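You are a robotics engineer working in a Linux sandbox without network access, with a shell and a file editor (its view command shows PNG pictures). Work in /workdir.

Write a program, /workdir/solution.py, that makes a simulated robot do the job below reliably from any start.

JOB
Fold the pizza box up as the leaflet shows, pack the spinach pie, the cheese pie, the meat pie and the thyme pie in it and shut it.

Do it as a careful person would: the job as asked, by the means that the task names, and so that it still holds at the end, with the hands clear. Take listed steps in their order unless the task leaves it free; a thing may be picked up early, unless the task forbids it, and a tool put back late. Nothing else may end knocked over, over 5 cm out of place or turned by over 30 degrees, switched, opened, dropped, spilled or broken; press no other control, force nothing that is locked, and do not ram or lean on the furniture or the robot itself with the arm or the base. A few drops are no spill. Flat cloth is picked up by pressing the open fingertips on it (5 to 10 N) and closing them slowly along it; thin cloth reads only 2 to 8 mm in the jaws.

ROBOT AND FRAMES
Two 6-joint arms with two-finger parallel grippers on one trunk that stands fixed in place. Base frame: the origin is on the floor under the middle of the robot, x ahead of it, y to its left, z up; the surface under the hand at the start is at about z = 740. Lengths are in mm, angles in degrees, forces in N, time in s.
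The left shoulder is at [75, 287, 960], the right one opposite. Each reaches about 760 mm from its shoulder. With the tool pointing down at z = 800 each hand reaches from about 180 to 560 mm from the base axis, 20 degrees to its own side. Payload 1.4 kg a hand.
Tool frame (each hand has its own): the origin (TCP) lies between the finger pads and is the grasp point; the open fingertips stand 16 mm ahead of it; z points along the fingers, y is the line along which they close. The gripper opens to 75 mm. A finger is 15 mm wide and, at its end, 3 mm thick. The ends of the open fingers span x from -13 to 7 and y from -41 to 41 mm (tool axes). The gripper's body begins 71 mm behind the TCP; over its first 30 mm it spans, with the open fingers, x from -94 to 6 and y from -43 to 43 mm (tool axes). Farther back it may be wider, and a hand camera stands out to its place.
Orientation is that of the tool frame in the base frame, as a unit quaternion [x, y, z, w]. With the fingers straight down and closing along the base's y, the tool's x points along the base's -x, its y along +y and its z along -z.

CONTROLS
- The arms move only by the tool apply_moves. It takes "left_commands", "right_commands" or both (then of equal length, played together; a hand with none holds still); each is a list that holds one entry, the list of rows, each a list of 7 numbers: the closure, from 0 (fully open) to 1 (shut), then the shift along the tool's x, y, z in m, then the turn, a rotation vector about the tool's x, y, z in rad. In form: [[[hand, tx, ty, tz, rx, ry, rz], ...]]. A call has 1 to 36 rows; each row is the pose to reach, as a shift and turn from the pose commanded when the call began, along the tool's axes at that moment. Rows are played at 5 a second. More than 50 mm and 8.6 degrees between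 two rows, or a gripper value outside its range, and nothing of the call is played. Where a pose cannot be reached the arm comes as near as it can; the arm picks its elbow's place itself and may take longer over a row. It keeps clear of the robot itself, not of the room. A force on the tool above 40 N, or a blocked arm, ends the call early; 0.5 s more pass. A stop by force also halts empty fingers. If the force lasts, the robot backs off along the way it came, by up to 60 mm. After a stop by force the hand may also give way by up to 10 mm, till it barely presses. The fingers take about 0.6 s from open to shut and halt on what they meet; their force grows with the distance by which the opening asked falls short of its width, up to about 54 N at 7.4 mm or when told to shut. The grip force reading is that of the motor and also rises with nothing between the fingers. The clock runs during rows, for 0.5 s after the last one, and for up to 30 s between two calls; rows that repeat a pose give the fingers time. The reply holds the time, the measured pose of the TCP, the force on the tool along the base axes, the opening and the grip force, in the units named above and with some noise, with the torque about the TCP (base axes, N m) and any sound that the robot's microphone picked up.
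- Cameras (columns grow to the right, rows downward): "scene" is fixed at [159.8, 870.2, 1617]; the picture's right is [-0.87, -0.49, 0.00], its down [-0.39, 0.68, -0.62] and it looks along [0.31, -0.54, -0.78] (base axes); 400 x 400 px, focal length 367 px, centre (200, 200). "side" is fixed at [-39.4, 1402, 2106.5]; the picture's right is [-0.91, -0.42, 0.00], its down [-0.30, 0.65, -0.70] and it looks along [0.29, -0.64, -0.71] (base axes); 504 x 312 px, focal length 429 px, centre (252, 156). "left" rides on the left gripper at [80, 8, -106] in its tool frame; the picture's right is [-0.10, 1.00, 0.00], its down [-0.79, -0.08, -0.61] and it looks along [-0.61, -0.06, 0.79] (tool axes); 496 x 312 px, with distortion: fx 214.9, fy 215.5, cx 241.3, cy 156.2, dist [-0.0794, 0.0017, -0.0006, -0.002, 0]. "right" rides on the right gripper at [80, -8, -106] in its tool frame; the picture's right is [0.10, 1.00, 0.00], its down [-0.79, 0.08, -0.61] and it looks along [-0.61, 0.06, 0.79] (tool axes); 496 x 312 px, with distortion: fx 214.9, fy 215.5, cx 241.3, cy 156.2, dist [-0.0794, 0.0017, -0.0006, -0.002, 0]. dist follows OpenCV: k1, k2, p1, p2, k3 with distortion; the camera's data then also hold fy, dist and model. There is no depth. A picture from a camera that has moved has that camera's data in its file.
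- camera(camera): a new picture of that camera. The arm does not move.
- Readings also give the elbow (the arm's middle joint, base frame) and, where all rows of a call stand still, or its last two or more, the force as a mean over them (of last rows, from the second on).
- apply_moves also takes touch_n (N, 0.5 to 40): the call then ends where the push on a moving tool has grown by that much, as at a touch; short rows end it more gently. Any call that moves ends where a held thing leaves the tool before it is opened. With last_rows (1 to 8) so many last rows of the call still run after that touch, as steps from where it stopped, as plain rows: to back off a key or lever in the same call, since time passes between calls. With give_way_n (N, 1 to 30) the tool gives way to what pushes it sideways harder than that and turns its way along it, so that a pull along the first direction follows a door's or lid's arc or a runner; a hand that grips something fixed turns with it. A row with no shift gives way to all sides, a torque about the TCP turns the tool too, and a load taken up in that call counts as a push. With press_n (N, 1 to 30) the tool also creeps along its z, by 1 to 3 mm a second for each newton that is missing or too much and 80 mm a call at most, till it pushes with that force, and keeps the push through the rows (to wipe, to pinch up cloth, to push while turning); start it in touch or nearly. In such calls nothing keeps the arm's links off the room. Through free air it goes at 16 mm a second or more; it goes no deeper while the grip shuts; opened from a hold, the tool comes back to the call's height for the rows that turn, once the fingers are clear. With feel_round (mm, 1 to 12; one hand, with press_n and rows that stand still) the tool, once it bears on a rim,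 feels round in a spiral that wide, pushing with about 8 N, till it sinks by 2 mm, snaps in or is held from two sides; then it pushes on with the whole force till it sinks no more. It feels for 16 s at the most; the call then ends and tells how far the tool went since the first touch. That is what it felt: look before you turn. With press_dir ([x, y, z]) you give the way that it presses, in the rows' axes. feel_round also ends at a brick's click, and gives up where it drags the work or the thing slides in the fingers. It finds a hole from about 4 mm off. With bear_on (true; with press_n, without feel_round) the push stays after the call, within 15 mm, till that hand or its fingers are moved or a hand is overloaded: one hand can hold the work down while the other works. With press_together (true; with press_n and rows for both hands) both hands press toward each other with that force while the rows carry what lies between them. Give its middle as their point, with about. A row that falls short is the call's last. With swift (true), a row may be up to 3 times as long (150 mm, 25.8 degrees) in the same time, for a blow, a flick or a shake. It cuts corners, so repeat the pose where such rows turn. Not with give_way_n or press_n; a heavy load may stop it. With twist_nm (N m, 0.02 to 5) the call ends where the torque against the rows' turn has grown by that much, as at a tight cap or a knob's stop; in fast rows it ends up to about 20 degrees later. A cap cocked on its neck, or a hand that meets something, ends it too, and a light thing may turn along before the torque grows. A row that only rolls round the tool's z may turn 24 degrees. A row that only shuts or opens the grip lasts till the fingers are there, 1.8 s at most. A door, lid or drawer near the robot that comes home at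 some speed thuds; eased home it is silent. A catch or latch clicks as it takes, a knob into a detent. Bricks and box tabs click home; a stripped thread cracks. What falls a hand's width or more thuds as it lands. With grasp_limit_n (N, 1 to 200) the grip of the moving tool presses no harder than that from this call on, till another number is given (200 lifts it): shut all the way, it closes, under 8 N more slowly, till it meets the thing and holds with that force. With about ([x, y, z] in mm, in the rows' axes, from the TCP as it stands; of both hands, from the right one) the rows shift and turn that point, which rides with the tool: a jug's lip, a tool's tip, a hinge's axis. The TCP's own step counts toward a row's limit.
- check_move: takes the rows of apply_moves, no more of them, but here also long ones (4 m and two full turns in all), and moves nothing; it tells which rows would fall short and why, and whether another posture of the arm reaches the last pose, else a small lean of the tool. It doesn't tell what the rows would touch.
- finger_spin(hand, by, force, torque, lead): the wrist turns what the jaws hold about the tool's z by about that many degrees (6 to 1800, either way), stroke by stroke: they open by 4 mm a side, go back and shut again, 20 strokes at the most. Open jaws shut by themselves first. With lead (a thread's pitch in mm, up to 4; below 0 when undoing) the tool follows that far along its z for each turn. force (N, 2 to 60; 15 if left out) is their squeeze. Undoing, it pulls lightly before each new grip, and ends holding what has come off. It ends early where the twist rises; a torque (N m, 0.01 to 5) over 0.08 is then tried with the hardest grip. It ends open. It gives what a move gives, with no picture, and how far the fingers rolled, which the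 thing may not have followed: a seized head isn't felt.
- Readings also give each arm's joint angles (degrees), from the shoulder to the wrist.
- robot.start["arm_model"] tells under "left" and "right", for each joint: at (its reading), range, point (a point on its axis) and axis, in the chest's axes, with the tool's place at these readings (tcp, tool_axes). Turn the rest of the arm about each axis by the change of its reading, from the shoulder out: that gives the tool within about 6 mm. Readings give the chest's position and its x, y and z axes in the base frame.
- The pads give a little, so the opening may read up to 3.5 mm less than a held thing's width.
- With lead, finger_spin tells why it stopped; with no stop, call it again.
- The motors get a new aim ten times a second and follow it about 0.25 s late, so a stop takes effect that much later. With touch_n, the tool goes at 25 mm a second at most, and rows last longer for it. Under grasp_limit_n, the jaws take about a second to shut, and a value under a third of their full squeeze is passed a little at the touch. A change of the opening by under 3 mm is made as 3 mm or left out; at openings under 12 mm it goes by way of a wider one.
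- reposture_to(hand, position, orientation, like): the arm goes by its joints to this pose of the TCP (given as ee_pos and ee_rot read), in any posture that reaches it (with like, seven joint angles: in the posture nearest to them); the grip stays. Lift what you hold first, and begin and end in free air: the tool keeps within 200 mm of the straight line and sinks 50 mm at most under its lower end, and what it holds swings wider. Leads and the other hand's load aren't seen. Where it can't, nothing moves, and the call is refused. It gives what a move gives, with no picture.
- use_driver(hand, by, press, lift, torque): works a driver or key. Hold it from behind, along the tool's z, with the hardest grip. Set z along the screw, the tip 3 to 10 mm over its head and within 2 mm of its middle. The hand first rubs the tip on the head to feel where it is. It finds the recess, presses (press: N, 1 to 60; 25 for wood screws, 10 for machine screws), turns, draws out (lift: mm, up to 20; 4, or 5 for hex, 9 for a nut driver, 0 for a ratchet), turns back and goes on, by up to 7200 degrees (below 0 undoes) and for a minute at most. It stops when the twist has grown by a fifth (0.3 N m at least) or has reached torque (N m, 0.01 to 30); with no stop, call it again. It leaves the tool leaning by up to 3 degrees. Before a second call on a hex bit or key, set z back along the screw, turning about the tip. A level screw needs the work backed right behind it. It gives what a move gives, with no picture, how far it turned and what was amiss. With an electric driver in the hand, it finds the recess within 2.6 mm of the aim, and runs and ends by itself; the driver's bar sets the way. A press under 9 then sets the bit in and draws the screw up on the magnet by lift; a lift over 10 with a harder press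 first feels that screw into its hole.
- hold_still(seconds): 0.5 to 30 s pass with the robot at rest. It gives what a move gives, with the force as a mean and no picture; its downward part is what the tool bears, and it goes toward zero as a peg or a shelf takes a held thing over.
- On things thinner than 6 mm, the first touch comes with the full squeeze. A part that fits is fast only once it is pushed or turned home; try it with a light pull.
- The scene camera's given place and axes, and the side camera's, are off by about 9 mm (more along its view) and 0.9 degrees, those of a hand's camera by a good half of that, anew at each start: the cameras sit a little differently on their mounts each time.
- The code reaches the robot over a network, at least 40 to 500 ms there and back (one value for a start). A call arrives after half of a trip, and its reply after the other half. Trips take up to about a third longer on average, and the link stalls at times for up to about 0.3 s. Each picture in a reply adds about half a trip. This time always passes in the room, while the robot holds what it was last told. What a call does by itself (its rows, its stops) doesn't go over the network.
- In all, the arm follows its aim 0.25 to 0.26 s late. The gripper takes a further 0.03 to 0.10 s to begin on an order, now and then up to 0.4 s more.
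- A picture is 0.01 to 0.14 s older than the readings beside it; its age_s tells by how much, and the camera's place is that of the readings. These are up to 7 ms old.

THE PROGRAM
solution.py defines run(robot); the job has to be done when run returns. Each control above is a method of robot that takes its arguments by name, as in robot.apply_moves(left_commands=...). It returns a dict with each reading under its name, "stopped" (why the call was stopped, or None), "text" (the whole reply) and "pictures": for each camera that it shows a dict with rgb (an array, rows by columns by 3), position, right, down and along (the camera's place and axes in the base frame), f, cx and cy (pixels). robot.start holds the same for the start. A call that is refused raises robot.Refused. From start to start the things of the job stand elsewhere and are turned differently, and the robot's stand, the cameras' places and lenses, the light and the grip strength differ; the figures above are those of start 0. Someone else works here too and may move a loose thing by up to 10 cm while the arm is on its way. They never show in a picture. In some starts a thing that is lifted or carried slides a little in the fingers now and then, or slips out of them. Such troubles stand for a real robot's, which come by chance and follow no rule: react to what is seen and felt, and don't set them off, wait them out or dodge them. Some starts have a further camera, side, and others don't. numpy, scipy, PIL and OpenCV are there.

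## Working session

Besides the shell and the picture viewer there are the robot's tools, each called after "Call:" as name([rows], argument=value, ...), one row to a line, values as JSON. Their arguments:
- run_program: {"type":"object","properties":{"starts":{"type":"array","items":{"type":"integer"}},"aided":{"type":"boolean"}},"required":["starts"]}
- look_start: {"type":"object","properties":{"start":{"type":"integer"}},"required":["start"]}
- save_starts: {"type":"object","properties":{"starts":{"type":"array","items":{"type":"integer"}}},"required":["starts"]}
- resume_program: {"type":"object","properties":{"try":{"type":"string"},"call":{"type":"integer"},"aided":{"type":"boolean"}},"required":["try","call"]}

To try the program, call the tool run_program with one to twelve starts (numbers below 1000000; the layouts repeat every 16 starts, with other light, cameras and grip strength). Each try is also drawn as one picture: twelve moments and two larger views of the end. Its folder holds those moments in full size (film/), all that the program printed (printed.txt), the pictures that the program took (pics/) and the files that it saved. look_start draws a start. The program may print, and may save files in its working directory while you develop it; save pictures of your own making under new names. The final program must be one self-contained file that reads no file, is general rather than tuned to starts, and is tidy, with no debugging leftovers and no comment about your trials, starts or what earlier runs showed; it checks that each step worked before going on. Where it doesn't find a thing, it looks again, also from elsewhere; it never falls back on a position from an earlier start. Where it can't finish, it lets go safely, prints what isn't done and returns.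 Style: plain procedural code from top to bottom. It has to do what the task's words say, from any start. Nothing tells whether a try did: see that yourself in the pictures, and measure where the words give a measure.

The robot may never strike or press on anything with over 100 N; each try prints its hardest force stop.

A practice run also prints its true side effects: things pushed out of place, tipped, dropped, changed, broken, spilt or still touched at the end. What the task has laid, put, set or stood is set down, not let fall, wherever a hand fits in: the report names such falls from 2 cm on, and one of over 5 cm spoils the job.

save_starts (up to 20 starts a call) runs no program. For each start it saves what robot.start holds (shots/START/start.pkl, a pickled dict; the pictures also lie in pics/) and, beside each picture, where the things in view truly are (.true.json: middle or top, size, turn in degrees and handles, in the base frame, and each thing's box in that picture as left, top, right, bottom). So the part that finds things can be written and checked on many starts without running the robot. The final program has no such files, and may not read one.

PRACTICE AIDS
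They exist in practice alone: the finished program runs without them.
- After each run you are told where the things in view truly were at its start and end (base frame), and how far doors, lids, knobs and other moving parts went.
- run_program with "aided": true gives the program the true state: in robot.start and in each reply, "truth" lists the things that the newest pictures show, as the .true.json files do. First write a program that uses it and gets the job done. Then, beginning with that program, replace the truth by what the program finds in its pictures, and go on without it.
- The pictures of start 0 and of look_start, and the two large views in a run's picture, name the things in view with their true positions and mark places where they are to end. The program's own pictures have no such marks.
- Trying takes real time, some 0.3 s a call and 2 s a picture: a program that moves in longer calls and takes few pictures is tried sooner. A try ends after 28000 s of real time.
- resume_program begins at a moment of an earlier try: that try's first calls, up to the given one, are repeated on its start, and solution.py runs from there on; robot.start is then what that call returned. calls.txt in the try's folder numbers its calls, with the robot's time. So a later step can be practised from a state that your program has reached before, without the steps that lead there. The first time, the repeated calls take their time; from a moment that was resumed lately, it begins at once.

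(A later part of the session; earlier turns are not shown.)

```bash
cd /workdir && sed -n 260,502p src/50_steps.py
```

```text
def raise_flap(job, name, least, wish):
    """Works a flap up toward the angle wished, stage by stage, till it stays at the least angle or more."""
    middle, bend = PANELS[name][1][1] * 0.8, 11 + wish / 0.64
    for attempt in range(10):
        angle = job.x[CREASE[name]]
        if angle >= least:
            return
        tilts = [tilt for tilt in (62, 57, 52, 45, 38, 30, 22, 12) if angle + 5 < rest_angle(87 + tilt) and tilt < bend - 83]
        if angle < 19:
            deep = angle < 3.5 and attempt > 0
            site = pinning_site(job, name, *(((17,), 20, 70) if deep else ((45, 38, 30, 22), 2, WIDTH[name])))
            site and pinch_flap(job, site, 24 if deep else 2)
        elif site := clamping_site(job, name, tilts):
            stand_flap(job, site)
        elif site := pinning_site(job, name, (32, 27), 68 - WIDTH[name] * np.cos(np.radians(angle)), 40):
            crease_flap(job, site, bend)
            bend = min(bend + 6, 172)
        if not site:
            raise Failed("the %s is out of reach" % name)
        survey(job, middle)
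        AFTER(job, name)
    raise Failed("the %s does not stay up" % name)


LEVEL_TILT = -2.4


# ---------------------------------------------------------------- moving and holding the box

def room_at(job, place):
    """The room that the box would have there, to the tray and to whatever stands beyond it."""
    points = placed(panel_frames(np.r_[place, job.x[3:17]]), EDGE_PANEL, EDGE_POINT)
    return min(job.far_limit - points[:, 0].max(),
               from_block((points - job.tray[0]) @ job.tray[1], -TRAY_BLOCK, TRAY_BLOCK) - 12)


def best_place(job, wish, least_x):
    """The place nearest to the wish that the box can slide to."""
    now = job.x[:3]
    needed = min(0, room_at(job, now) - 2)
    steps = np.stack(np.meshgrid(np.arange(-120, 121, 12), np.arange(0, 300, 12), (-12, -6, 0, 6, 12)), -1).reshape(-1, 3)
    for step in sorted(steps, key=lambda step: np.linalg.norm(step * (2, 1, 6))):
        place = wish + step
        if place[0] >= least_x and room_at(job, place) >= 0 and \
                all(room_at(job, now + share * (place - now)) >= needed for share in np.linspace(0.1, 0.9, 9)):
            return place
    return now.copy()


def wall_grip(place, u, v, side, rise):
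    B = turn(UP, place[2])
    R = B @ tool_axes(-UP, (side, 0, 0))
    return B @ (u, v, 0) + (place[0], place[1], TABLE + 28 + rise) - R @ TIP, R


def shift_box(job, wish, least_x):
    """Slides the box by a standing side wall to the best place near the wish."""
    for _ in range(3):
        goal = best_place(job, np.array(wish, float), least_x)
        if np.linalg.norm((goal - job.x[:3]) * (1, 0.6, 4)) < 22:
            return
        styles = [(name, v, side) for v in (40, 0, 70, -40) for name in ("near side", "far side") for side in (1, -1)
                  if job.x[CREASE[name]] > 45]

        def poses_of(style):
            u = PANELS[style[0]][1][0]
            return [(*wall_grip(place, u, *style[1:], rise), 56) for place in (job.x[:3], goal) for rise in (50, 0)]

        style = choose(job, "left", styles, poses_of)
        if style is None:
            raise Failed("no wall to slide the box by is in reach")
        name, v, side = style
        u = PANELS[name][1][0]
        top = u + np.sign(u) * 30 * np.cos(np.radians(job.x[CREASE[name]]))
        travel(job, "left", *wall_grip(job.x[:3], top, v, side, 55), 56)
        observe(job, "left")
        start = job.x[:3].copy()
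        follow(job, "left", [(*wall_grip(start, top, v, side, 0), 56)], grasp_limit_n=40)
        follow(job, "left", [(*wall_grip(start, u, v, side, 0), 0)], rest=6)
        if 0.8 < opening_of(job, "left") < 6:
            follow(job, "left", [(*wall_grip(start + share * (goal - start), u, v, side, 4), 0)
                                 for share in np.linspace(0, 1, 9)], speed=8, spin=2)
            settle(job, "left", *wall_grip(goal, u, v, side, 2), 0, within=3)
            for index in range(3):
                loosen(job, index, 0.1, goal[index])
        p, R = aimed_pose(job, "left")
        follow(job, "left", [(p, R, 56)], rest=3)
        follow(job, "left", [(p + 55 * UP, R, 56)], speed=14)
        unsettle(job, 6, 2)
        loosen(job, CREASE[name], 2)
        survey(job, 30)
        TELL(job, 'shift %s goal %s' % (style, goal))


def hold_box(job, hand, spots, leans, newtons):
    """Presses the box down with both fingertips of a hand, at the first of the spots that it reaches well."""
    def poses_of(style):
        point = at(job, *style[0], 3)
        R = downward(job, hand, point, style[1], 0)
        return [(point + rise * UP - R @ TIP, R, 36) for rise in (70, 0)]

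    style = choose(job, hand, [(spot, lean) for spot in spots for lean in leans], poses_of, 15)
    if style is None:
        raise Failed("the %s hand finds no place to hold the box" % hand)
    above, (p, R, _) = poses_of(style)
    travel(job, hand, *above)
    follow(job, hand, [(p + 5 * UP, R, 36)], speed=12, rest=0)
    follow(job, hand, [(p - 5 * UP, R, 36)], speed=3, rest=0)
    for _ in range(3):
        follow(job, hand, [(*pressing(job, hand, p, R, newtons, p + R @ TIP), 36)], rest=2)
        if force_on(job, hand)[2] > 0.7 * newtons:
            return above, (p + 6 * UP, R, 36)
        p = p - 5 * UP
    raise Failed("the %s hand does not find the box under it" % hand)


def let_go(job, hand, hold):
    follow(job, hand, hold[::-1], speed=12)
    unsettle(job, 2, 0.5)


# ---------------------------------------------------------------- the ears

def ear_grip(job, name, side, angle, rise):
    """The pose with the jaws round an ear that is bent by this angle, and the wrist over its crease."""
    u, v = np.sign(PANELS[name][1])
    lean = 30 * np.cos(np.radians(job.x[CREASE[PANELS[name][0]]]))
    way = heading(job) @ (-u * np.sin(np.radians(angle)), v * np.cos(np.radians(angle)), 0)
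    R = tool_axes(rising(way, -90 if side > 0 else -66), side * cross(way, UP))
    return at(job, u * (96.5 + lean), v * 98.3, 33 + rise) + 46 * way - R @ TIP, R


def fold_ear(job, name, bend=146):
    """Takes an ear between the jaws and turns it about its crease, far enough for it to stay square."""
    start = job.x[CREASE[name]]

    def poses_of(style):
        return [(*ear_grip(job, name, style[0], angle, rise), 40)
                for angle, rise in ((start + style[1], 50), (start + style[1], 0), (50, 0), (100, 0), (bend, 0))]

    style = choose(job, "left", [(side, lead) for lead in (0, 15, 28) for side in (1, -1)], poses_of, 12)
    if style is None:
        raise Failed("the %s is out of reach" % name)
    side, first, wide = style[0], start + style[1], 40 + style[1]
    travel(job, "left", *ear_grip(job, name, side, first, 50), wide)
    unsettle(job, 1.5, 0.3)
    observe(job, "left")
    follow(job, "left", [(*ear_grip(job, name, side, first, 0), wide)], grasp_limit_n=22)
    follow(job, "left", [(*ear_grip(job, name, side, first, 0), 0)], rest=6)
    held = 0.8 < opening_of(job, "left") < 6
    if held:
        follow(job, "left", [(*ear_grip(job, name, side, angle, 0), 0) for angle in np.linspace(first, bend, 24)], spin=7.5, rest=22)
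        TELL(job, name + ' %s op %.1f' % (style, opening_of(job, "left")), 'left')
        first = 0.65 * (bend - 10)
        follow(job, "left", [(*ear_grip(job, name, side, angle, 0), 0) for angle in np.linspace(bend, first, 10)], spin=7.5)
        loosen(job, CREASE[name], 6, first)
    follow(job, "left", [(*ear_grip(job, name, side, first, 0), 26)], rest=3)
    follow(job, "left", [(*ear_grip(job, name, side, first, 50), 26)], speed=14)
    loosen(job, CREASE[PANELS[name][0]], 2)
    unsettle(job, 3, 1)
    return held


# ---------------------------------------------------------------- the front wall

CREASE_MOMENT = 320.0


def toward(degrees):
    """The direction of a panel, inward and upward, that has been turned this far up from lying flat."""
    return np.array([-np.cos(np.radians(degrees)), np.sin(np.radians(degrees))])


def rolling_stage(front, roll, depth):
    """Where the pushing fingertip is at these angles, how it pushes, the hand's tilt and the jaws' opening."""
    wall = front + roll
    tilt = np.interp(wall, (20, 70, 110, 190), (-8, -18, -18, 0))
    knee, face = 53.2 * toward(front) + 6.7 * toward(front + roll / 2), max(wall, 105 + tilt)
    edge = knee + 52 * toward(wall)
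    tip = edge - depth * toward(face) - np.interp(wall, (20, 90, 150, 200), (3.5, 5, 5, 1.5)) * toward(face + 90)
    if front < 90:
        force = min(front / 12, 1) * CREASE_MOMENT / 105 * toward(front + roll / 2 + 90) \
            - np.interp(front, (25, 65), (7, 0.5)) * unit(edge)
    else:
        force = np.interp(roll, (16, 40), (0.4, 1)) * CREASE_MOMENT / (52 - depth) * toward(min(wall, 170) + 90)
        force *= (1, np.interp(wall, (210, 265), (1, 0.1)))
    opening = np.interp(wall, (95, 100, 165), (0, 14, 52)) if wall < 180 else tip[0] + np.interp(wall, (180, 212), (13, 1.5))
    return SimpleNamespace(wall=wall, tip=tip, force=force, tilt=tilt, opening=opening)


def rolling_pose(job, style, stage, back=0.0):
    """The hand's pose at a stage of the roll, its push and the point where that acts."""
    along, side, swing = style
    crease, out = hinge(job, "front", along)
    point = crease + (back - stage.tip[0]) * out + stage.tip[1] * UP
    p, R = jaws(out, side, stage.tilt, point, stage.opening)
    lean = turn(out, swing)
    return point + lean @ (p - point), lean @ R, stage.force[1] * UP - stage.force[0] * out, point


def roll_front(job):
    """Lifts the front wall by the edge of its inner wall, rolls that over the ears and squeezes the two together."""
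    hand = "right"
    plan = [rolling_stage(f, min(f * 1.5, 18), np.interp(f, (40, 75), (1.5, 19))) for f in np.arange(0, 90, 4.0)]
    plan += [rolling_stage(90, r, 19) for r in np.arange(20, 172, 5.0)]

    def poses_of(style):
        return [(*rolling_pose(job, style, stage)[:2], stage.opening) for stage in plan[::6] + plan[-1:]]

    styles = [(along, side, swing) for swing in (0, 15, 28) for along in (0, 22) for side in (1, -1)]
    style = choose(job, hand, styles, poses_of, 15)
    if style is None:
        raise Failed("the front wall is out of reach")
    travel(job, hand, rolling_pose(job, style, plan[0], 7)[0] + 70 * UP, rolling_pose(job, style, plan[0])[1], 3)
    observe(job, hand)
    p, R = rolling_pose(job, style, plan[0], 7)[:2]
    follow(job, hand, [(p + 7 * UP, R, 0)], grasp_limit_n=200)
    settle(job, hand, p + 7 * UP, R, 0, within=1.5)
    aim, axes = aimed_pose(job, hand)
    follow(job, hand, [(aim - 12 * UP, axes, 0)], speed=3)
    felt_height(job, hand, TIP, 1.0)
    TELL(job, 'front start %s' % (style,), hand)
    p, R, force, point = rolling_pose(job, style, plan[0])
    follow(job, hand, [(*bearing(job, hand, p, R, force - 3 * UP, point), 0)], speed=5, rest=3)
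    TELL(job, 'front push', hand)
    trim = np.zeros(3)
    for part in [plan[:5], plan[5:11], plan[11:17], plan[17:23]] + [plan[k:k + 3] for k in range(23, len(plan), 3)]:
        way = []
        for stage in part:
            p, R, force, point = rolling_pose(job, style, stage)
            aim, axes = bearing(job, hand, p, R, force, point)
            way.append((aim + trim, axes, stage.opening))
        follow(job, hand, way, speed=9)
        if 85 < stage.wall < 215:
            now, axes = pose(job, hand)
            trim += 0.6 * (point - now - axes @ (TIP - (0, style[1] * opening_of(job, hand) / 2, 0)))
        TELL(job, 'wall %.0f plan %s trim %s' % (stage.wall, to_box(job, point), trim), hand)
    p, R, force, point = rolling_pose(job, style, rolling_stage(90, 180, 19))
    follow(job, hand, [(*bearing(job, hand, p, R, force, point), 0)], rest=12)
    TELL(job, 'front shut', hand)
    follow(job, hand, [(p, R, 0), (p, R, 40)], rest=5)
    TELL(job, 'front open', hand)
    follow(job, hand, [(p + 70 * UP, R, 40)])
```

```bash
cd /workdir && cat src/30_see.py
```

```text
# ---------------------------------------------------------------- seeing
# One estimate with its covariance holds the box, both arms' errors and the fixed cameras' errors.

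BOX = slice(0, 17)
PART = {"left": slice(17, 45), "right": slice(45, 73), "scene": slice(73, 79), "side": slice(79, 85)}
FIXED_SPREAD = np.array([8, 8, 8, 0.7, 0.7, 0.7])
PICTURE_SPREAD = np.array([0.6, 0.6, 0.6, 0.15, 0.15, 0.2])
TIP_CORNER = np.array([[6.5, -40.0, 15.0], [6.5, 40.0, 15.0]])


def project(view, points):
    d = (points - view.eye) @ view.R
    x, y = d[..., 0] / np.maximum(d[..., 2], 1), d[..., 1] / np.maximum(d[..., 2], 1)
    k1, k2, p1, p2, k3 = view.dist
    r2 = np.minimum(x * x + y * y, 4)
    radial = 1 + r2 * (k1 + r2 * (k2 + r2 * k3))
    u = x * radial + 2 * p1 * x * y + p2 * (r2 + 2 * x * x)
    v = y * radial + 2 * p2 * x * y + p1 * (r2 + 2 * y * y)
    return np.stack([u, v], -1) * view.focal + view.centre, d[..., 2]


def sample(image, pixels):
    pixels = pixels.astype(np.float32)
    return cv2.remap(image, pixels[..., 0], pixels[..., 1], cv2.INTER_LINEAR,
                     borderMode=cv2.BORDER_CONSTANT, borderValue=(np.nan,) * 3)


def make_view(job, camera, picture):
    rgb = cv2.GaussianBlur(picture["rgb"].astype(np.float32), (0, 0), 0.6)
    view = SimpleNamespace(
        camera=camera, rgb=rgb, light=rgb.max(2), tan=(rgb[..., 0] - rgb[..., 2]) / (rgb[..., 0] + rgb[..., 2] + 10),
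        told_eye=np.array(picture["position"]), dist=picture.get("dist", np.zeros(5)),
        told_R=Rotation.from_matrix(np.array([picture[k] for k in ("right", "down", "along")]).T).as_matrix(),
        focal=np.array([picture["f"], picture.get("fy", picture["f"])]),
        centre=np.array([picture["cx"], picture["cy"]]), q={hand: job.q[hand].copy() for hand in HANDS},
        opening={hand: job.reading[hand + "_opening"] for hand in HANDS})
    aim_view(job, view, job.x)
    return view


def aim_view(job, view, x, jitter=np.zeros(6)):
    """Sets where the camera truly was, given the estimate x."""
    errors = x[PART[view.camera]]
    if view.camera in HANDS:
        arm, q = job.arm[view.camera], view.q[view.camera]
        told_p, told_R = forward(arm, q)[:2]
        view.tool_p, view.tool_R = true_forward(arm, errors, q)[:2]
        view.eye = view.tool_p + view.tool_R @ ((view.told_eye - told_p) @ told_R + errors[MOUNT][:3])
        view.R = view.tool_R @ from_vector(errors[MOUNT][3:]) @ told_R.T @ view.told_R
    else:
        view.eye, view.R = view.told_eye + errors[:3], from_vector(errors[3:]) @ view.told_R
    view.eye, view.R = view.eye + jitter[:3], from_vector(jitter[3:]) @ view.R


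def camera_effects(job, view, x):
    """Shift and turn of the camera for a unit of each number of the estimate."""
    effects = np.zeros((6, len(x)))
    if view.camera in HANDS:
        own = error_effects(job.arm[view.camera], x[PART[view.camera]], view.q[view.camera], view.eye)
        own[:, MOUNT] = np.kron(np.eye(2), view.tool_R)
        effects[:, PART[view.camera]] = own
    else:
        effects[:, PART[view.camera]] = np.eye(6)
    return effects


def pixel_slopes(view, points, normals):
    """Pixels that each point moves along its normal for a mm along each axis."""
    here = project(view, points)[0]
    return np.stack([((project(view, points + 0.1 * step)[0] - here) * normals).sum(1) * 10 for step in np.eye(3)], 1)


def camera_rows(view, points, slopes):
    return -np.hstack([slopes, np.radians(cross(points - view.eye, slopes))])


def box_rows(frames, panel, points, slopes):
    pivots = placed(frames, np.arange(1, len(NAMES)), np.array([(*PANELS[n][1], 0) for n in NAMES[1:]], float))
    axes = np.einsum("nij,nj->ni", frames[0][1:], np.array([(*PANELS[n][2], 0) for n in NAMES[1:]], float))
    folds = (cross(axes, points[:, None] - pivots) * slopes[:, None]).sum(2) * CARRIES[panel]
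    heading = (cross(UP, points - frames[1][0]) * slopes).sum(1)
    return np.c_[slopes[:, :2], np.radians(heading), np.radians(folds)]


def arm_capsules(job, hand, q):
    p, R, points, _ = true_forward(job.arm[hand], job.x[PART[hand]], q)
    tool = np.array([[-44, 0, -200], [-44, 0, -90], [-40, 0, -60], [0, 0, 0], [-20, 0, -100], [85, 0, -105]]) @ R.T + p
    return [(points[0], points[1], 60), (points[1], points[2], 55), (points[2], points[3], 55),
            (points[3], points[4], 55), (tool[0], tool[1], 50), (tool[2], tool[3], 45), (tool[4], tool[5], 20)]


def behind_arms(job, view, points):
    hidden = np.zeros(len(points), bool)
    rays, far = unit(points - view.eye), np.linalg.norm(points - view.eye, axis=1)
    for hand in HANDS:
        for a, b, radius in arm_capsules(job, hand, view.q[hand])[:3 if hand == view.camera else 7]:
            centres = np.linspace(a, b, 8) - view.eye
            along = np.clip(rays @ centres.T, 0, far[:, None])
            hidden |= ((centres ** 2).sum(1) - 2 * along * (rays @ centres.T) + along ** 2 < radius ** 2).any(1)
    return hidden


def seen_edges(job, view, frames):
    """Points of the box's outline against its background, with their pixels and outward normals."""
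    k = EDGE_PANEL
    points = placed(frames, k, EDGE_POINT)
    way = np.einsum("nij,nj->ni", frames[0][k], EDGE_WAY)
    face = frames[0][k][:, :, 2]
    out = unit(cross(points - view.eye, way))
    out *= np.sign((out * cross(way, face)).sum(1))[:, None]
    points = points + HALF_CARD * face * np.sign((out * face).sum(1))[:, None]
    pixels, depth = project(view, points)
    height, width = view.tan.shape
    ok = (depth > 40) & (pixels > 3).all(1) & (pixels < (width - 4, height - 4)).all(1)
    for gap in (1.0, 6.0):
        ok[ok] = np.isinf(first_card(frames, view.eye, points[ok] + gap * out[ok])[0])
    ok[ok] = ~behind_arms(job, view, points[ok])
    k, points, way, out, pixels = k[ok], points[ok], way[ok], out[ok], pixels[ok]
    normals = unit((project(view, points + way)[0] - pixels)[:, ::-1] * (1, -1))
    normals *= np.sign(((project(view, points + out)[0] - pixels) * normals).sum(1))[:, None]
    return k, points, pixels, normals


def find_edges(view, pixels, normals, reach):
    """How far along each normal the card's colour ends, and whether it is seen to."""
    steps = np.arange(-np.max(reach) - 3, np.max(reach) + 3.01, 0.5)
    line = pixels[:, None] + steps[None, :, None] * normals[:, None]
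    tan, light = sample(view.tan, line), sample(view.light, line)
    fall = np.nan_to_num(tan[:, :-12] + tan[:, 2:-10] - tan[:, 12:] - tan[:, 10:-2]) / 2
    fall[~(np.minimum(light[:, :-12], light[:, 12:]) > 65) | (np.abs(steps[6:-6]) > reach[:, None])] = 0
    best, rows = np.argmax(np.minimum(fall, 0.16 + 0.1 * fall) - 0.04 * np.abs(steps[6:-6]) / reach[:, None], 1), np.arange(len(fall))
    part = tan[rows[:, None], best[:, None] + np.arange(13)]
    share = np.clip((part - part[:, -1:]) / (part[:, :1] - part[:, -1:] + 1e-6), 0, 1)
    shift = steps[best] + (share.sum(1) - 0.5) * 0.5
    return np.nan_to_num(shift), (fall[rows, best] > 0.09) & np.isfinite(shift)


def fit_views(job, views, reaches=(24, 24, 16, 10, 6, 4, 3, 3)):
    """Fits the estimate to the box's edges in these views. Gives it, its covariance and the share of edges met."""
    size, extra = len(job.x), 6 * len(views)
    prior = np.r_[job.x, np.zeros(extra)]
    P = np.diag(np.r_[np.zeros(size), np.tile(PICTURE_SPREAD ** 2, len(views))])
    P[:size, :size] = job.P
    known = np.linalg.inv(P)
    x, fitted = prior.copy(), P
    for reach in reaches:
        frames, blocks = panel_frames(x[BOX]), []
        for i, view in enumerate(views):
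            own = slice(size + 6 * i, size + 6 * i + 6)
            aim_view(job, view, x[:size], x[own])
            panel, points, pixels, normals = seen_edges(job, view, frames)
            if not len(panel):
                continue
            slopes = pixel_slopes(view, points, normals)
            J = np.zeros((len(panel), len(x)))
            J[:, own] = camera_rows(view, points, slopes)
            J[:, :size] = J[:, own] @ camera_effects(job, view, x[:size])
            J[:, BOX] = box_rows(frames, panel, points, slopes)
            window = np.clip(3 * np.sqrt(((J @ P) * J).sum(1)), 3, reach)
            shift, found = find_edges(view, pixels, normals, window)
            noise = np.hypot(0.4, 0.5 * np.linalg.norm(slopes, axis=1))
            lit = sample(view.light, pixels[:, None])[:, 0] > 65
            blocks.append((J, shift, found, np.maximum(noise, window / 6), panel, lit))
        if not blocks:
            return job.x, job.P, np.zeros((len(NAMES), 2))
        J, shift, found, noise, panel, lit = (np.concatenate(part) for part in zip(*blocks))
        step = np.zeros(len(x))
        for _ in range(6):
            weight = found / (noise ** 2 + (shift - J @ step) ** 2 / 2) / 6
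            info = known + J.T @ (J * weight[:, None])
            step = np.linalg.solve(info, J.T @ (weight * shift) + known @ (prior - x))
        x, fitted = x + step, np.linalg.inv(info)
    met = found & (np.abs(shift - J @ step) < 2.5 * noise)
    counts = np.c_[np.bincount(panel, met, len(NAMES)), np.bincount(panel, lit | met, len(NAMES))]
    for i, view in enumerate(views):
        aim_view(job, view, x[:size], x[size + 6 * i:size + 6 * i + 6])
    return x[:size], fitted[:size, :size], counts


def measure(job, rows, misses, noise):
    """Takes linear measurements into the estimate."""
    rows = np.atleast_2d(rows)
    gain = job.P @ rows.T @ np.linalg.inv(rows @ job.P @ rows.T + np.diag(np.ones(len(rows)) * noise ** 2))
    job.x = job.x + gain @ np.atleast_1d(misses)
    job.P = job.P - gain @ rows @ job.P
    job.P = (job.P + job.P.T) / 2


def fingertip_pixels(view):
    """The ends of the two open fingers in a hand's picture, or None where they don't stand out."""
    tips = []
    for left, right in ((140, 215), (265, 345)):
        light = cv2.resize(view.light[95:200, left:right], None, fx=4, fy=4, interpolation=cv2.INTER_LINEAR)
        level, dark = np.percentile(light[:240], 70), np.percentile(light[320:], 25)
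        for _ in range(2):
            labels = cv2.connectedComponents((light < min((level + dark) / 2, dark + 60)).astype(np.uint8))[1]
            if not labels[340:].any():
                return None
            finger = labels == np.bincount(labels[340:][labels[340:] > 0]).argmax()
            top = np.nonzero(finger.any(1))[0][0]
            if not 16 <= top < 300 or not 12 < finger[top + 6].sum() < 32 or not 40 < finger[top + 60].sum() < 100:
                return None
            column = np.nonzero(finger[top + 6])[0].mean()
            level = np.median(light[top - 16:top - 8, max(int(column) - 12, 0):int(column) + 12])
        tips.append(((column + 0.5) / 4 - 0.5 + left, top / 4 - 0.5 + 95))
    return np.array(tips) if 100 < tips[1][0] - tips[0][0] < 142 else None


def learn_mount(job, view):
    """Learns from the fingertips in its picture how a hand's camera sits on the hand."""
    tips = fingertip_pixels(view) if view.opening[view.camera] > 74 else None
    if tips is None:
        return False
    aim_view(job, view, job.x)
    points = np.repeat(TIP_CORNER @ view.tool_R.T + view.tool_p, 2, 0)
    normals = np.tile(np.eye(2), (2, 1))
    rows = np.zeros((4, len(job.x)))
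    rows[:, PART[view.camera]][:, MOUNT] = \
        camera_rows(view, points, pixel_slopes(view, points, normals)) @ np.kron(np.eye(2), view.tool_R)
    measure(job, rows, (tips - project(view, points[::2])[0]).ravel(), 0.6)
    return True


def loosen(job, index, spread, value=None):
    """Lets a number of the box's state be less sure, or sets it anew."""
    if value is not None:
        job.x[index] = value
        job.P[index, :] = job.P[:, index] = 0
    job.P[index, index] += spread ** 2


def find_blank(job, view):
    """The flat blank's likeliest x, y and heading in a view, and how well it fits there (1 at best)."""
    cell, corner = 5.0, np.array([-100.0, -600.0])
    grid = np.stack(np.meshgrid(np.arange(220), np.arange(340), indexing="ij"), -1) * cell + corner
    points = np.concatenate([grid, np.full((*grid.shape[:2], 1), TABLE + 3)], -1)
    pixels, depth = project(view, points)
    tan, light = sample(view.tan, pixels), sample(view.light, pixels)
    known = (depth > 50) & (light > 60) & ~behind_arms(job, view, points.reshape(-1, 3)).reshape(depth.shape)
    if known.sum() < 500:
        return np.zeros(3), 0.0
    pale = np.percentile(tan[known], 15)
    card = np.where(known, np.clip((tan - pale - 0.13) / 0.06, -1, 1), 0).astype(np.float32)
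    best = (np.zeros(3), 0.0)
    for heading in np.arange(-60, 61, 2.0):
        shape = np.zeros((181, 181), np.uint8)
        for outline in OUTLINES:
            corners = (outline @ turn(UP, heading)[:2, :2].T / cell + 90)[:, ::-1]
            cv2.fillPoly(shape, [np.round(corners * 16).astype(np.int32)], 1, shift=4)
        rim = cv2.dilate(shape, np.ones((13, 13), np.uint8)) - shape
        pattern = (shape / shape.sum() - rim / rim.sum()).astype(np.float32) / 2
        score = cv2.filter2D(card, -1, pattern, borderType=cv2.BORDER_CONSTANT)
        at = np.unravel_index(score.argmax(), score.shape)
        if score[at] > best[1]:
            best = (np.r_[grid[at], heading], float(score[at]))
    return best
```

```bash
cd /workdir && cat src/80_dev.py e16.py e17.py mk.sh d.sh dry.py lib0.py mv.py
```

```text
# ---- development aids
import pickle, os
np.set_printoptions(precision=1,suppress=True,linewidth=220)
TRUE_NAME={'pizza box '+a:b for a,b in {'left side':'near side','right side':'far side','left front ear':'near front ear','right front ear':'far front ear','left back ear':'near back ear','right back ear':'far back ear','front wall':'front','wall top':'top','inner wall':'inner','back wall':'back','lid':'lid','left lid wing':'near wing','right lid wing':'far wing','lid flap':'flap'}.items()}
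SHORT={n:(''.join(w[0] for w in n.split()) if ' ' in n else n) for n in NAMES}
LOG=[]
def true_text(reply,skip0=True):
    T=reply.get('truth') or []
    return ' '.join(f"{SHORT[TRUE_NAME[t['name']]]}={t['now']:.1f}" for t in T if t['name'] in TRUE_NAME and (abs(t['now'])>0.6 or not skip0))+' |'+' '.join(f" {t['centre']} {t['yaw']} tilt {t['tilt']}" for t in T if t['name']=='pizza box')
class Spy:
    def __init__(s,robot): s.r=robot; s.start=robot.start; s.Refused=robot.Refused; s.n=0; s.last=robot.start; s.job=None; s.truth={}
    def __getattr__(s,name):
        def call(**kw):
            o=getattr(s.r,name)(**kw); s.n+=1
            if name=='camera':
                for t in o.get('truth') or []: s.truth[t['name']]=t
                LOG.append(dict(n=s.n,cam=kw['camera'],pic=o['pictures'][kw['camera']],read={k:v for k,v in s.last.items() if k not in('pictures','text')},truth=o.get('truth'),x=None if s.job is None else s.job.x.copy(),P=None if s.job is None else s.job.P.astype(np.float32)))
                s.cam=o
            elif 'left_ee_pos' in o:
                s.last=o
                extra=[l for l in o['text'].split('\n') if l.split(':')[0] not in o or 'sound' in l or 'heard' in l]
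                if o['stopped'] or extra: print('   #%d'%s.n,o['stopped'],extra)
            return o
        return call
def spy_begin(robot,state=None):
    spy=Spy(robot)
    if state is None: job=begin(spy)
    else:
        job=SimpleNamespace(**pickle.load(open(state,'rb'))); job.robot=spy; spy.n=job.n; spy.last=job.reading
    spy.job=job
    return job
def keep(job,tag=''):
    d={k:v for k,v in vars(job).items() if k!='robot'}; d['n']=job.robot.n; d['reading']={k:v for k,v in job.reading.items() if k!='pictures'}
    pickle.dump(d,open(f'state_{job.robot.n}.pkl','wb')); print('== kept',job.robot.n,tag)
def dump(): pickle.dump(LOG,open('log.pkl','wb'))
def to_box(job,p): return (p-[job.x[0],job.x[1],TABLE])@turn(UP,job.x[2])
def tell(job,hand,tag='',cam=None):
    p,R=pose(job,hand); a,Ra=aimed_pose(job,hand); o=job.reading; B=turn(UP,job.x[2])
    g=o[hand+'_opening']/2
    s=f"#{job.robot.n} {tag} tips {to_box(job,p+R@[2,-g,16])} {to_box(job,p+R@[2,g,16])} lag {(p-a)@B} {to_vector(R@Ra.T)@B} F {np.array(o.get(hand+'_mean force',o[hand+'_wrist_force']))@B} op {2*g} {o[hand+'_grip_force']}"
    if cam:
        look(job,cam); s+=' T: '+true_text(job.robot.cam)
    print(s)
def est(job): return str(job.x[:3])+' '+' '.join(f"{SHORT[n]}={job.x[i]:.0f}" for n,i in CREASE.items() if abs(job.x[i])>0.6)


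MOVES=[]
_play=play
def play(job,hand,steps,**o):
    s=_play(job,hand,steps,**o)
    MOVES.append(dict(x=job.x.copy(),n=job.robot.n,hand=hand,aim=steps[-1][0].copy(),q=job.q[hand].copy(),stop=s,read={k:v for k,v in job.reading.items() if k not in('pictures','text','truth')}))
    return s
def dump(): pickle.dump(LOG,open('log.pkl','wb')); pickle.dump(MOVES,open('moves.pkl','wb'))
def truth_of(job,name):
    for cam in('scene','left','right'):
        look(job,cam)
        for t in job.robot.cam.get('truth') or []:
            if TRUE_NAME.get(t['name'])==name: return t['now']
    return np.nan
def DEBUG(job,site,tag):
    h=site.hand; o=opening_of(job,h); p,R=pose(job,h)
    ui=(p+R@(TIP-(0,site.side*o/2,0))-site.crease)@site.out
    print(f"  #{job.robot.n} {SHORT[site.name]} {tag} tilt {np.degrees(np.arcsin(R[2,1]*site.side)):.0f}/{site.tilt} ui {ui:.0f} op {o:.1f}/{job.reading[h+'_grip_force']:.0f} F {force_on(job,h)@site.out:.0f},{force_on(job,h)[2]:.0f} x{site.extra:.2f} true {truth_of(job,site.name):.0f}",end='')
def AFTER(job,name):
    t=truth_of(job,name); print(f' -> est {job.x[CREASE[name]]:.0f} true {t:.0f} at {job.x[:3]}')
    if abs(t-job.x[CREASE[name]])>12: print('CHEAT'); loosen(job,CREASE[name],2,t); unsettle(job,8,3); observe(job,'left','scene')
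def cheat(job,cams=('scene','left')):
    for cam in cams:
        look(job,cam)
        for t in job.robot.cam.get('truth') or []:
            if t['name'] in TRUE_NAME: loosen(job,CREASE[TRUE_NAME[t['name']]],1,t['now'])
def all_truth(job,cams=('scene','left')):
    T={}
    for cam in cams:
        look(job,cam)
        for t in job.robot.cam.get('truth') or []: T[t['name']]=t
    return true_text({'truth':list(T.values())})
def TELL(job,tag,hand=None):
    if hand: tell(job,hand,tag); print('     T:',' '.join(w for w in all_truth(job,('scene',hand)).split('|')[0].split() if not getattr(job,'only',None) or w.split('=')[0] in job.only))
    else: print(f'#{job.robot.n}',tag,'est',est(job),' T:',all_truth(job))
def dev_tray(job):
    look(job,'scene'); P=np.array([t['centre'] for n,t in {**{t['name']:t for t in job.robot.start.get('truth') or []},**job.robot.truth}.items() if n.endswith(' pie')])
    c=P.mean(0); z=(((P-c)[:,:2]@[1,1j])**4).sum(); job.tray=(np.r_[c[:2],TABLE],turn(UP,np.degrees(np.angle(-z))/4)); print('tray',len(P),c)
def run(robot):
    job=spy_begin(robot); h='left'
    try:
        v=make_view(job,'scene',robot.start['pictures']['scene'])
        job.x[:3]=find_blank(job,v)[0]; job.x,job.P,c=fit_views(job,[v])
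        calibrate(job,h,[(0,60,330,0,0),(0,200,300,50,0),(0,-60,300,-60,0),(-40,30,260,-90,10),(-40,30,260,90,10)])
        dev_tray(job); x0=job.x[0]
        job.far_limit=placed(panel_frames(job.x[BOX]),EDGE_PANEL,EDGE_POINT)[:,0].max()+55
        order=['near side','far side']
        if x0<400: order.reverse()
        raise_flap(job,order[0],50,88); keep(job)
        shift_box(job,(395,230,2),x0-85)
        for name in order[::-1]: raise_flap(job,name,77,88); keep(job); shift_box(job,(400,230,2),x0-85)
        survey(job,200,90)
        calibrate(job,'right',[(0,-120,330,0,0),(0,-150,280,-60,0),(0,-120,280,50,10),(0,-60,260,-50,20)])
        keep(job,'walls')
        hold=hold_box(job,'right',[(-62,-195)],(34,25),16); TELL(job,'hold','right')
        for name in('near back ear','far back ear','far front ear','near front ear'):
            if name=='near front ear':
                survey(job,100,0)
                let_go(job,'right',hold); hold=hold_box(job,'right',[(62,-195)],(34,25),16)
            fold_ear(job,name); observe(job,'left','scene'); TELL(job,name); cheat(job); keep(job)
        let_go(job,'right',hold); view_from(job,'right',at(job,0,-330,0),330); keep(job,'ears')
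        survey(job,-120,0)
        raise_flap(job,'inner',19,20); keep(job,'inner')
        shift_box(job,(385,120,6),x0-85)
        hold=hold_box(job,'left',[(0,55)],(0,10,20),22); TELL(job,'hold','left'); keep(job,'held')
        roll_front(job)
        let_go(job,'left',hold); survey(job,0,-90); TELL(job,'end'); keep(job,'front')
    except Failed as e: print("FAILED",e,[(f.name,f.lineno) for f in traceback.extract_tb(e.__traceback__)])
    finally: dump()
import traceback,sys
def run(robot):
    job=spy_begin(robot,'/workdir/runs/030_start10/state_367.pkl'); job.only=('front','top','inner','ns')
    try:
        roll_front(job)
        view_from(job,'right',at(job,0,-330,0),330)
        p,R=pose(job,'left'); follow(job,'left',[(p+8*UP,R,36),(p+70*UP,R,36)]); cheat(job); survey(job,0,-90); TELL(job,'end')
        keep(job,'front')
    except Failed as e: print("FAILED",e,[(f.name,f.lineno) for f in traceback.extract_tb(e.__traceback__)])
    finally: dump()
import traceback,sys
#!/bin/bash
# usage: mk.sh main-file  -> solution.py with the dev aids
cd /workdir; cat src/[0-7]*.py src/80_dev.py "$1" > solution.py; cat src/[0-7]*.py src/80_dev.py > core.py
#!/bin/bash
# dry-run all layouts
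cd /workdir; export OMP_NUM_THREADS=1 OPENBLAS_NUM_THREADS=1
(python3 dry.py 0 1 2 3 4 5 6 7 "$@" > /tmp/a.txt 2>&1 &  python3 dry.py 8 9 10 11 12 13 14 15 "$@" > /tmp/b.txt 2>&1; wait); cat /tmp/a.txt /tmp/b.txt | grep -v '^tray'
"""kinematic dry run of solution.py: checks reach and row sizes. usage: dry.py starts..."""
import sys,types,numpy as np,io,contextlib,pickle,traceback,time
import lib0
for st in [int(a) for a in sys.argv[1:] if a[0]!='-'] or [9]:
    ROOM=[0]; G={'ROOM':ROOM}; exec(compile(open('solution.py').read().replace('    return min(room)','    ROOM[0]=room; return min(room)'),'solution.py','exec'),G)
    rows=[0]
    def play(job,hand,steps,**o):
        p0,R0=G['forward'](job.arm[hand],job.aim[hand])[:2]
        for q,g in steps:
            p,R=G['forward'](job.arm[hand],q)[:2]
            assert np.linalg.norm(p-p0)<50 and np.linalg.norm(G['to_vector'](R@R0.T))<8.6,'row too long'
            p0,R0=p,R
        rows[0]+=len(steps)+3
        job.q[hand]=q.copy(); job.aim[hand]=q.copy(); job.grip[hand]=g; job.reading[hand+'_opening']=48 if g<=0 and 'pinch_flap' in [f.name for f in traceback.extract_stack()] else max(g,2.5); job.reading[hand+'_wrist_force']=job.reading[hand+'_mean force']=[0,0,19]; job.told[hand]=(p,R)
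    G['play']=play; G['DRY']=True
    _fv=G['fit_views']; G['fit_views']=lambda j,v,**k:_fv(j,v,**k) if v and v[0] else (j.x,j.P,np.ones((15,2))*20)
    G['look']=lambda *a:[None]; G['learn_mount']=lambda *a:False
    for n in('cheat','DEBUG','TELL','AFTER','tell','keep','dump','felt_height'): G[n]=lambda *a,**k:None
    G['truth_of']=lambda *a:20
    if '-vv' in sys.argv: G['TELL']=lambda job,tag,hand=None:print('  ',tag,job.x[:3])
    if '-w' in sys.argv:
        _ch=G['choose']
        def why(job,hand,poses):
            q=G['MID_JOINTS']*1.0; fr=G['panel_frames'](job.x[:17]); out=[]
            for p,R,o in poses:
                q2,miss=G['inverse'](job.arm[hand],job.x[G['PART'][hand]],p,R,q)
                if miss>1: return out+['unreachable %.0f q %s'%(miss,np.round(q2))]
                q=q2; lim=job.arm[hand].range; tl=np.minimum(q-lim[:,0],lim[:,1]-q)
                c=G['clearance'](job,hand,q,o,fr); r=ROOM[0]
                out.append('j%d:%.0f el%.0f c%d:%.0f'%(tl.argmin(),tl.min(),q[2],np.argmin(r),c))
            return out
        def choose(job,hand,styles,poses_of,enough=20):
            s=_ch(job,hand,styles,poses_of,enough)
            if s is None:
                print(' no style at',job.x[:3])
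                for st in list(styles)[:12]: print('  ',st,why(job,hand,poses_of(st)))
            return s
        G['choose']=choose
    class R:
        start=lib0.load(st); Refused=Exception
        start['truth']=list(lib0.truth(st).values())
        hold_still=staticmethod(lambda **k:R.start); check_move=staticmethod(lambda **k:{'text':''})
    out=io.StringIO(); t=time.time()
    try:
        with contextlib.redirect_stdout(out): G['run'](R)
        print(st,'dry ok, seconds',rows[0]/5,'cpu %.0f'%(time.time()-t))
    except Exception as e:
        tb=traceback.extract_tb(e.__traceback__); print(st,'FAILED',repr(e),[(f.name,f.lineno) for f in tb[1:]])
    if '-v' in sys.argv or '-vv' in sys.argv: print(out.getvalue(),end='')
import numpy as np, pickle, json, glob
from scipy.spatial.transform import Rotation as Rot
def load(i):
    return pickle.load(open(f'/workdir/shots/{i}/start.pkl','rb'))
def truth(i):
    th={}
    for f in glob.glob(f'/workdir/shots/{i}/pics/*.true.json'):
        for t in json.load(open(f))['things']: th[t['name']]=t
    return th
def ray(p,u,v):
    return p['along']+p['right']*(u-p['cx'])/p['f']+p['down']*(v-p['cy'])/p['f']
def hit(p,u,v,z):
    d=ray(p,u,v); return p['position']+d*(z-p['position'][2])/d[2]
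import cv2
def proj(p,X):
    X=np.asarray(X,float); d=X-p['position']; z=d@p['along']; x=d@p['right']/z; y=d@p['down']/z
    if 'dist' in p:
        k1,k2,p1,p2,k3=p['dist']; r2=np.minimum(x*x+y*y,4); f=1+k1*r2+k2*r2*r2+k3*r2**3
        x,y=x*f+2*p1*x*y+p2*(r2+2*x*x), y*f+p1*(r2+2*y*y)+2*p2*x*y
    return np.stack([p['cx']+p['f']*x,p['cy']+p.get('fy',p['f'])*y],-1),z
def rect(p,c,yaw,u0,u1,v0,v1,s,z=743):
    U,V=np.meshgrid(np.arange(u0,u1,1/s),np.arange(v0,v1,1/s),indexing='ij')
    a=np.radians(yaw); X=np.stack([c[0]+U*np.cos(a)-V*np.sin(a),c[1]+U*np.sin(a)+V*np.cos(a),0*U+z],-1)
    uv,zz=proj(p,X); uv[zz<10]=-10
    return cv2.remap(p['rgb'],uv[...,0].astype(np.float32),uv[...,1].astype(np.float32),cv2.INTER_CUBIC)
def save(n,im): cv2.imwrite('/workdir/v/'+n+'.png',np.ascontiguousarray(im[...,::-1]))
def mosaic(ims,nc):
    ims=list(ims)
    while len(ims)%nc: ims.append(np.zeros_like(ims[0]))
    return np.vstack([np.hstack(ims[i:i+nc]) for i in range(0,len(ims),nc)])
def log(run): return pickle.load(open(glob.glob(f'/workdir/runs/{run:03d}_*/log.pkl')[0],'rb'))
def logs(run,start): return pickle.load(open(f'/workdir/runs/{run:03d}_start{start}/log.pkl','rb'))
def boxpose(i):
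    th=truth(i); from boxm import PANELS
    loc={'pizza box':(0,0),'pizza box inner wall':(0,-187.6),'pizza box wall top':(0,-158.2),'pizza box front wall':(0,-128.3),'pizza box left side':(-123.1,0),'pizza box right side':(123.1,0),'pizza box back wall':(0,128.1),'pizza box left front ear':(-123,-127.6),'pizza box right front ear':(123,-127.6),'pizza box left back ear':(-123,127.5),'pizza box right back ear':(123,127.5)}
    A=np.array([loc[n] for n in loc if n in th]);B=np.array([th[n]['centre'][:2] for n in loc if n in th])
    a=(A-A.mean(0))@[1,1j];b=(B-B.mean(0))@[1,1j];z=(b*a.conj()).sum();z/=abs(z)
    c=B.mean(0)@[1,1j]-z*(A.mean(0)@[1,1j])
    return dict(x=c.real,y=c.imag,yaw=np.degrees(np.angle(z)))
"""mv.py run first last state: prints moves"""
import sys,glob
from core import *
r=sys.argv[1].split(':'); d=glob.glob('runs/%03d_*%s'%(int(r[0]),'start'+r[1] if len(r)>1 else ''))[0]; a,b=int(sys.argv[2]),int(sys.argv[3])
L=pickle.load(open(d+'/log.pkl','rb')); job=SimpleNamespace(**pickle.load(open(glob.glob('runs/*/state_*.pkl')[0] if not glob.glob(d+'/state*') else glob.glob(d+'/state*')[0],'rb')))
job.robot=SimpleNamespace(n=0)
for m in pickle.load(open(d+'/moves.pkl','rb')):
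    if a<=m['n']<=b:
        later=[l for l in L if l['n']>m['n']]
        if 'x' in m: job.x=m['x']
        elif later: job.x=later[0]['x']
        h=m['hand']; job.q[h]=m['q']; job.aim[h]=m['aim']; job.reading=m['read']; job.robot.n=m['n']; tell(job,h,h[0]+' '+str(m['stop'] or ''))
```

```bash
cd /workdir && tail -42 runs/029_start10/printed.txt | cut -c1-220; ls runs/029_start10 runs/029_start9
```

```text
#289 far front ear est [393.7 225.9   1.8] fs=91 ns=81 ffe=89 fbe=85 nbe=85  T: ffe=85.2 fs=87.2 ns=79.8 fbe=84.9 nbe=85.0 | [395.0, 224.0, 742.0] 1.0 tilt 0
== kept 293 
#318 near front ear (-1, 0) op 2.4 tips [-70.4 -60.5  34.5] [-72.4 -59.2  34.4] lag [4.1 0.2 1.4] [ 0.3 -1.2 -0.2] F [-0.6  1.1  0.6] op 2.4 24.5
     T: nfe=145.9 ns=88.1 ffe=85.2 nbe=85.0 fs=87.2 back=-0.9 fbe=84.8 | [395.0, 224.0, 743.0] 1.0 tilt 1
#328 near front ear est [394.6 225.2   1.8] fs=89 ns=80 ffe=86 nfe=88 fbe=85 nbe=85  T: nfe=85.5 ffe=85.2 ns=80.0 fs=87.2 nbe=85.0 fbe=84.8 | [395.0, 224.0, 742.0] 1.0 tilt 0
== kept 332 
== kept 336 ears
  #361 inner pinch tilt 20/22 ui -8 op 53.4/17 F 2,25 x0.01 true 16 -> est 3 true 2 at [394.7 226.5   1.8]
  #392 inner pinch tilt 17/17 ui -9 op 54.8/16 F 4,23 x0.01 true 13 -> est 5 true 3 at [395.  225.5   1.8]
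  #423 inner pinch tilt 20/22 ui -4 op 48.0/17 F 2,24 x0.01 true 25 -> est 8 true 8 at [395.1 226.2   1.8]
  #454 inner pinch tilt 21/22 ui -3 op 47.6/16 F 2,23 x-0.03 true 30 -> est 11 true 12 at [394.9 225.9   1.8]
  #485 inner pinch tilt 20/22 ui -4 op 47.2/16 F 2,23 x-0.03 true 34 -> est 14 true 15 at [394.9 226.1   1.8]
  #516 inner pinch tilt 20/22 ui -4 op 46.6/16 F 2,24 x-0.01 true 38 -> est 17 true 18 at [395.1 226.2   1.8]
  #549 inner pinch tilt 20/22 ui -3 op 45.6/16 F 2,24 x-0.01 true 42 -> est 19 true 20 at [395.1 225.5   1.7]
  #582 inner pinch tilt 20/22 ui -4 op 44.8/17 F 2,24 x-0.05 true 44 -> est 20 true 22 at [395.2 225.6   1.8]
== kept 594 inner
#613 shift ('near side', 40, 1) goal [385. 120.   6.] est [387.1 122.1   6.2] fs=91 ns=79 ffe=86 nfe=86 fbe=84 nbe=85 front=-1 top=-1 inner=21 fw=1  T: ns=80.1 fs=86.8 nbe=84.3 fbe=84.1 nfe=84.6 ffe=84.4 inner=21.7 | [38
#623 hold tips [-11.3  41.2  -0.1] [ 5.2 73.  -0.2] lag [ 43.9 -20.7  37. ] [-4.2 -8.6 -0.2] F [ 3.4 -2.  20.7] op 35.8 0.0
     T: fbe=84.1 nbe=84.3 fs=86.8 ns=80.0 ffe=84.4 nfe=84.6 inner=21.7 | [386.0, 119.0, 741.0] 6.0 tilt 0
== kept 625 held
#633 front start (45, -1, 15) tips [ -44.5 -223.3    1.3] [ -44.7 -221.8    2.3] lag [ 1.3  2.2 11.1] [ 1.8 -0.2  0.2] F [-1.5 -3.3  6.9] op 1.8 0.0
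     T: inner=21.7 fbe=84.1 nbe=84.3 fs=86.8 ns=80.0 nfe=84.6 ffe=84.4 | [386.0, 119.0, 741.0] 6.0 tilt 0
#637 front tips [ -45.9 -182.2   52.6] [ -46.2 -180.7   53.6] lag [ -5.6  -8.  -10.1] [-2.   1.4 -0.7] F [-0.7 -1.7 -1.2] op 1.8 0.0
     T: inner=38.4 top=8.9 fbe=84.1 nbe=84.3 front=18.8 nfe=84.6 fs=86.8 ns=80.0 ffe=84.4 | [386.0, 119.0, 741.0] 6.0 tilt 0
#641 front tips [ -45.9 -140.1   87.5] [ -46.1 -138.5   88.3] lag [ -5.5 -10.1  -9.2] [-2.   1.2 -0.5] F [-1.9 -1.8 -1.5] op 1.8 0.0
     T: inner=35.4 top=8.2 fbe=84.1 nfe=84.6 nbe=84.3 front=53.0 fs=86.5 ns=80.0 ffe=84.8 | [386.0, 119.0, 741.0] 6.0 tilt 0
#645 front tips [ -43.7 -102.8   90. ] [-45.7 -74.7  97.5] lag [-1.5 -5.5  0.6] [-0.7 -0.  -0. ] F [-3.  -3.3  0.8] op 29.2 0.1
     T: inner=34.0 top=7.1 fbe=84.1 nfe=90.5 nbe=84.3 front=90.2 fs=85.6 ns=79.5 ffe=89.7 | [386.0, 119.0, 741.0] 6.0 tilt 0
#649 front tips [ -51.  -127.7   56.5] [-51.9 -65.5  58.2] lag [ 2.8 -7.3  3.2] [-1.1 -0.7  0. ] F [-0.7 -1.7  0.9] op 62.2 0.2
     T: nfe=85.5 inner=23.6 top=2.0 front=67.0 fbe=84.1 nbe=84.3 fs=85.6 ns=79.5 ffe=86.4 | [386.0, 119.0, 741.0] 6.0 tilt 0
#653 front tips [ -61.5 -142.7   35.6] [-61.8 -80.9  30.4] lag [ 1.5 -0.6  4.5] [ 0.2 -0.3 -0.1] F [ 0.8 -0.1  0.4] op 62.0 0.9
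     T: nfe=85.5 top=1.9 front=59.2 inner=24.4 fbe=84.1 nbe=84.3 fs=85.6 ns=79.5 ffe=85.3 | [386.0, 119.0, 741.0] 6.0 tilt 0
#657 front tips [ -63.3 -134.2   27.5] [-63.3 -93.6  23.2] lag [ -2.2 -11.6  11.8] [-2.2  0.6 -0.3] F [-0.7 -1.1  4.4] op 40.8 1.2
     T: nfe=85.5 front=62.4 top=3.2 inner=27.4 fbe=84.1 nbe=84.3 fs=85.4 ns=79.5 ffe=85.6 | [386.0, 119.0, 741.0] 6.0 tilt 0
#661 front tips [ -61.7 -115.4   32.5] [ -61.6 -101.6   31.5] lag [ -9.3 -11.2  22. ] [-2.6  2.  -0.3] F [-4.5 -4.  10.9] op 13.8 2.9
     T: nfe=86.6 top=-2.6 front=81.9 inner=11.6 fbe=84.1 nbe=84.3 fs=84.8 ns=71.4 ffe=88.4 | [386.0, 120.0, 741.0] 6.0 tilt 0
#665 front shut tips [ -60.2 -106.    33.6] [ -60.2 -100.8   33.5] lag [-14.3  -7.1  15.9] [-1.5  3.2 -0.3] F [-3.9 -3.2  8.4] op 5.2 58.0
     T: nfe=89.9 top=-1.7 front=90.5 fbe=84.1 nbe=84.3 fs=84.7 ns=70.9 ffe=90.0 | [386.0, 120.0, 741.0] 6.0 tilt 0
#669 front open tips [ -62.  -123.7   34.8] [-61.8 -83.6  33.6] lag [-16.   -7.3  16.6] [-1.7  3.4 -0.2] F [-0.5 -0.9  0.1] op 40.2 0.0
     T: nfe=85.5 top=1.0 front=73.7 inner=12.5 fbe=84.1 nbe=84.3 fs=84.7 ns=70.9 ffe=87.1 | [386.0, 120.0, 741.0] 6.0 tilt 0
   #677 stopped in row 4 (left hand): the arm was blocked (arm near the other arm); the commanded pose is now the measured one []
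FAILED the left hand was stopped on its way [('run', 1314), ('survey', 770), ('view_from', 755), ('travel', 683)]
runs/029_start10:
calls.txt
film
film.png
log.pkl
moves.pkl
pics
printed.txt
solution.py
state_165.pkl
state_192.pkl
state_208.pkl
state_243.pkl
state_268.pkl
state_293.pkl
state_332.pkl
state_336.pkl
state_594.pkl
state_625.pkl
state_78.pkl

runs/029_start9:
calls.txt
film
film.png
log.pkl
moves.pkl
pics
printed.txt
solution.py
state_121.pkl
state_260.pkl
state_276.pkl
state_311.pkl
state_336.pkl
state_361.pkl
state_400.pkl
state_404.pkl
state_600.pkl
state_631.pkl
```

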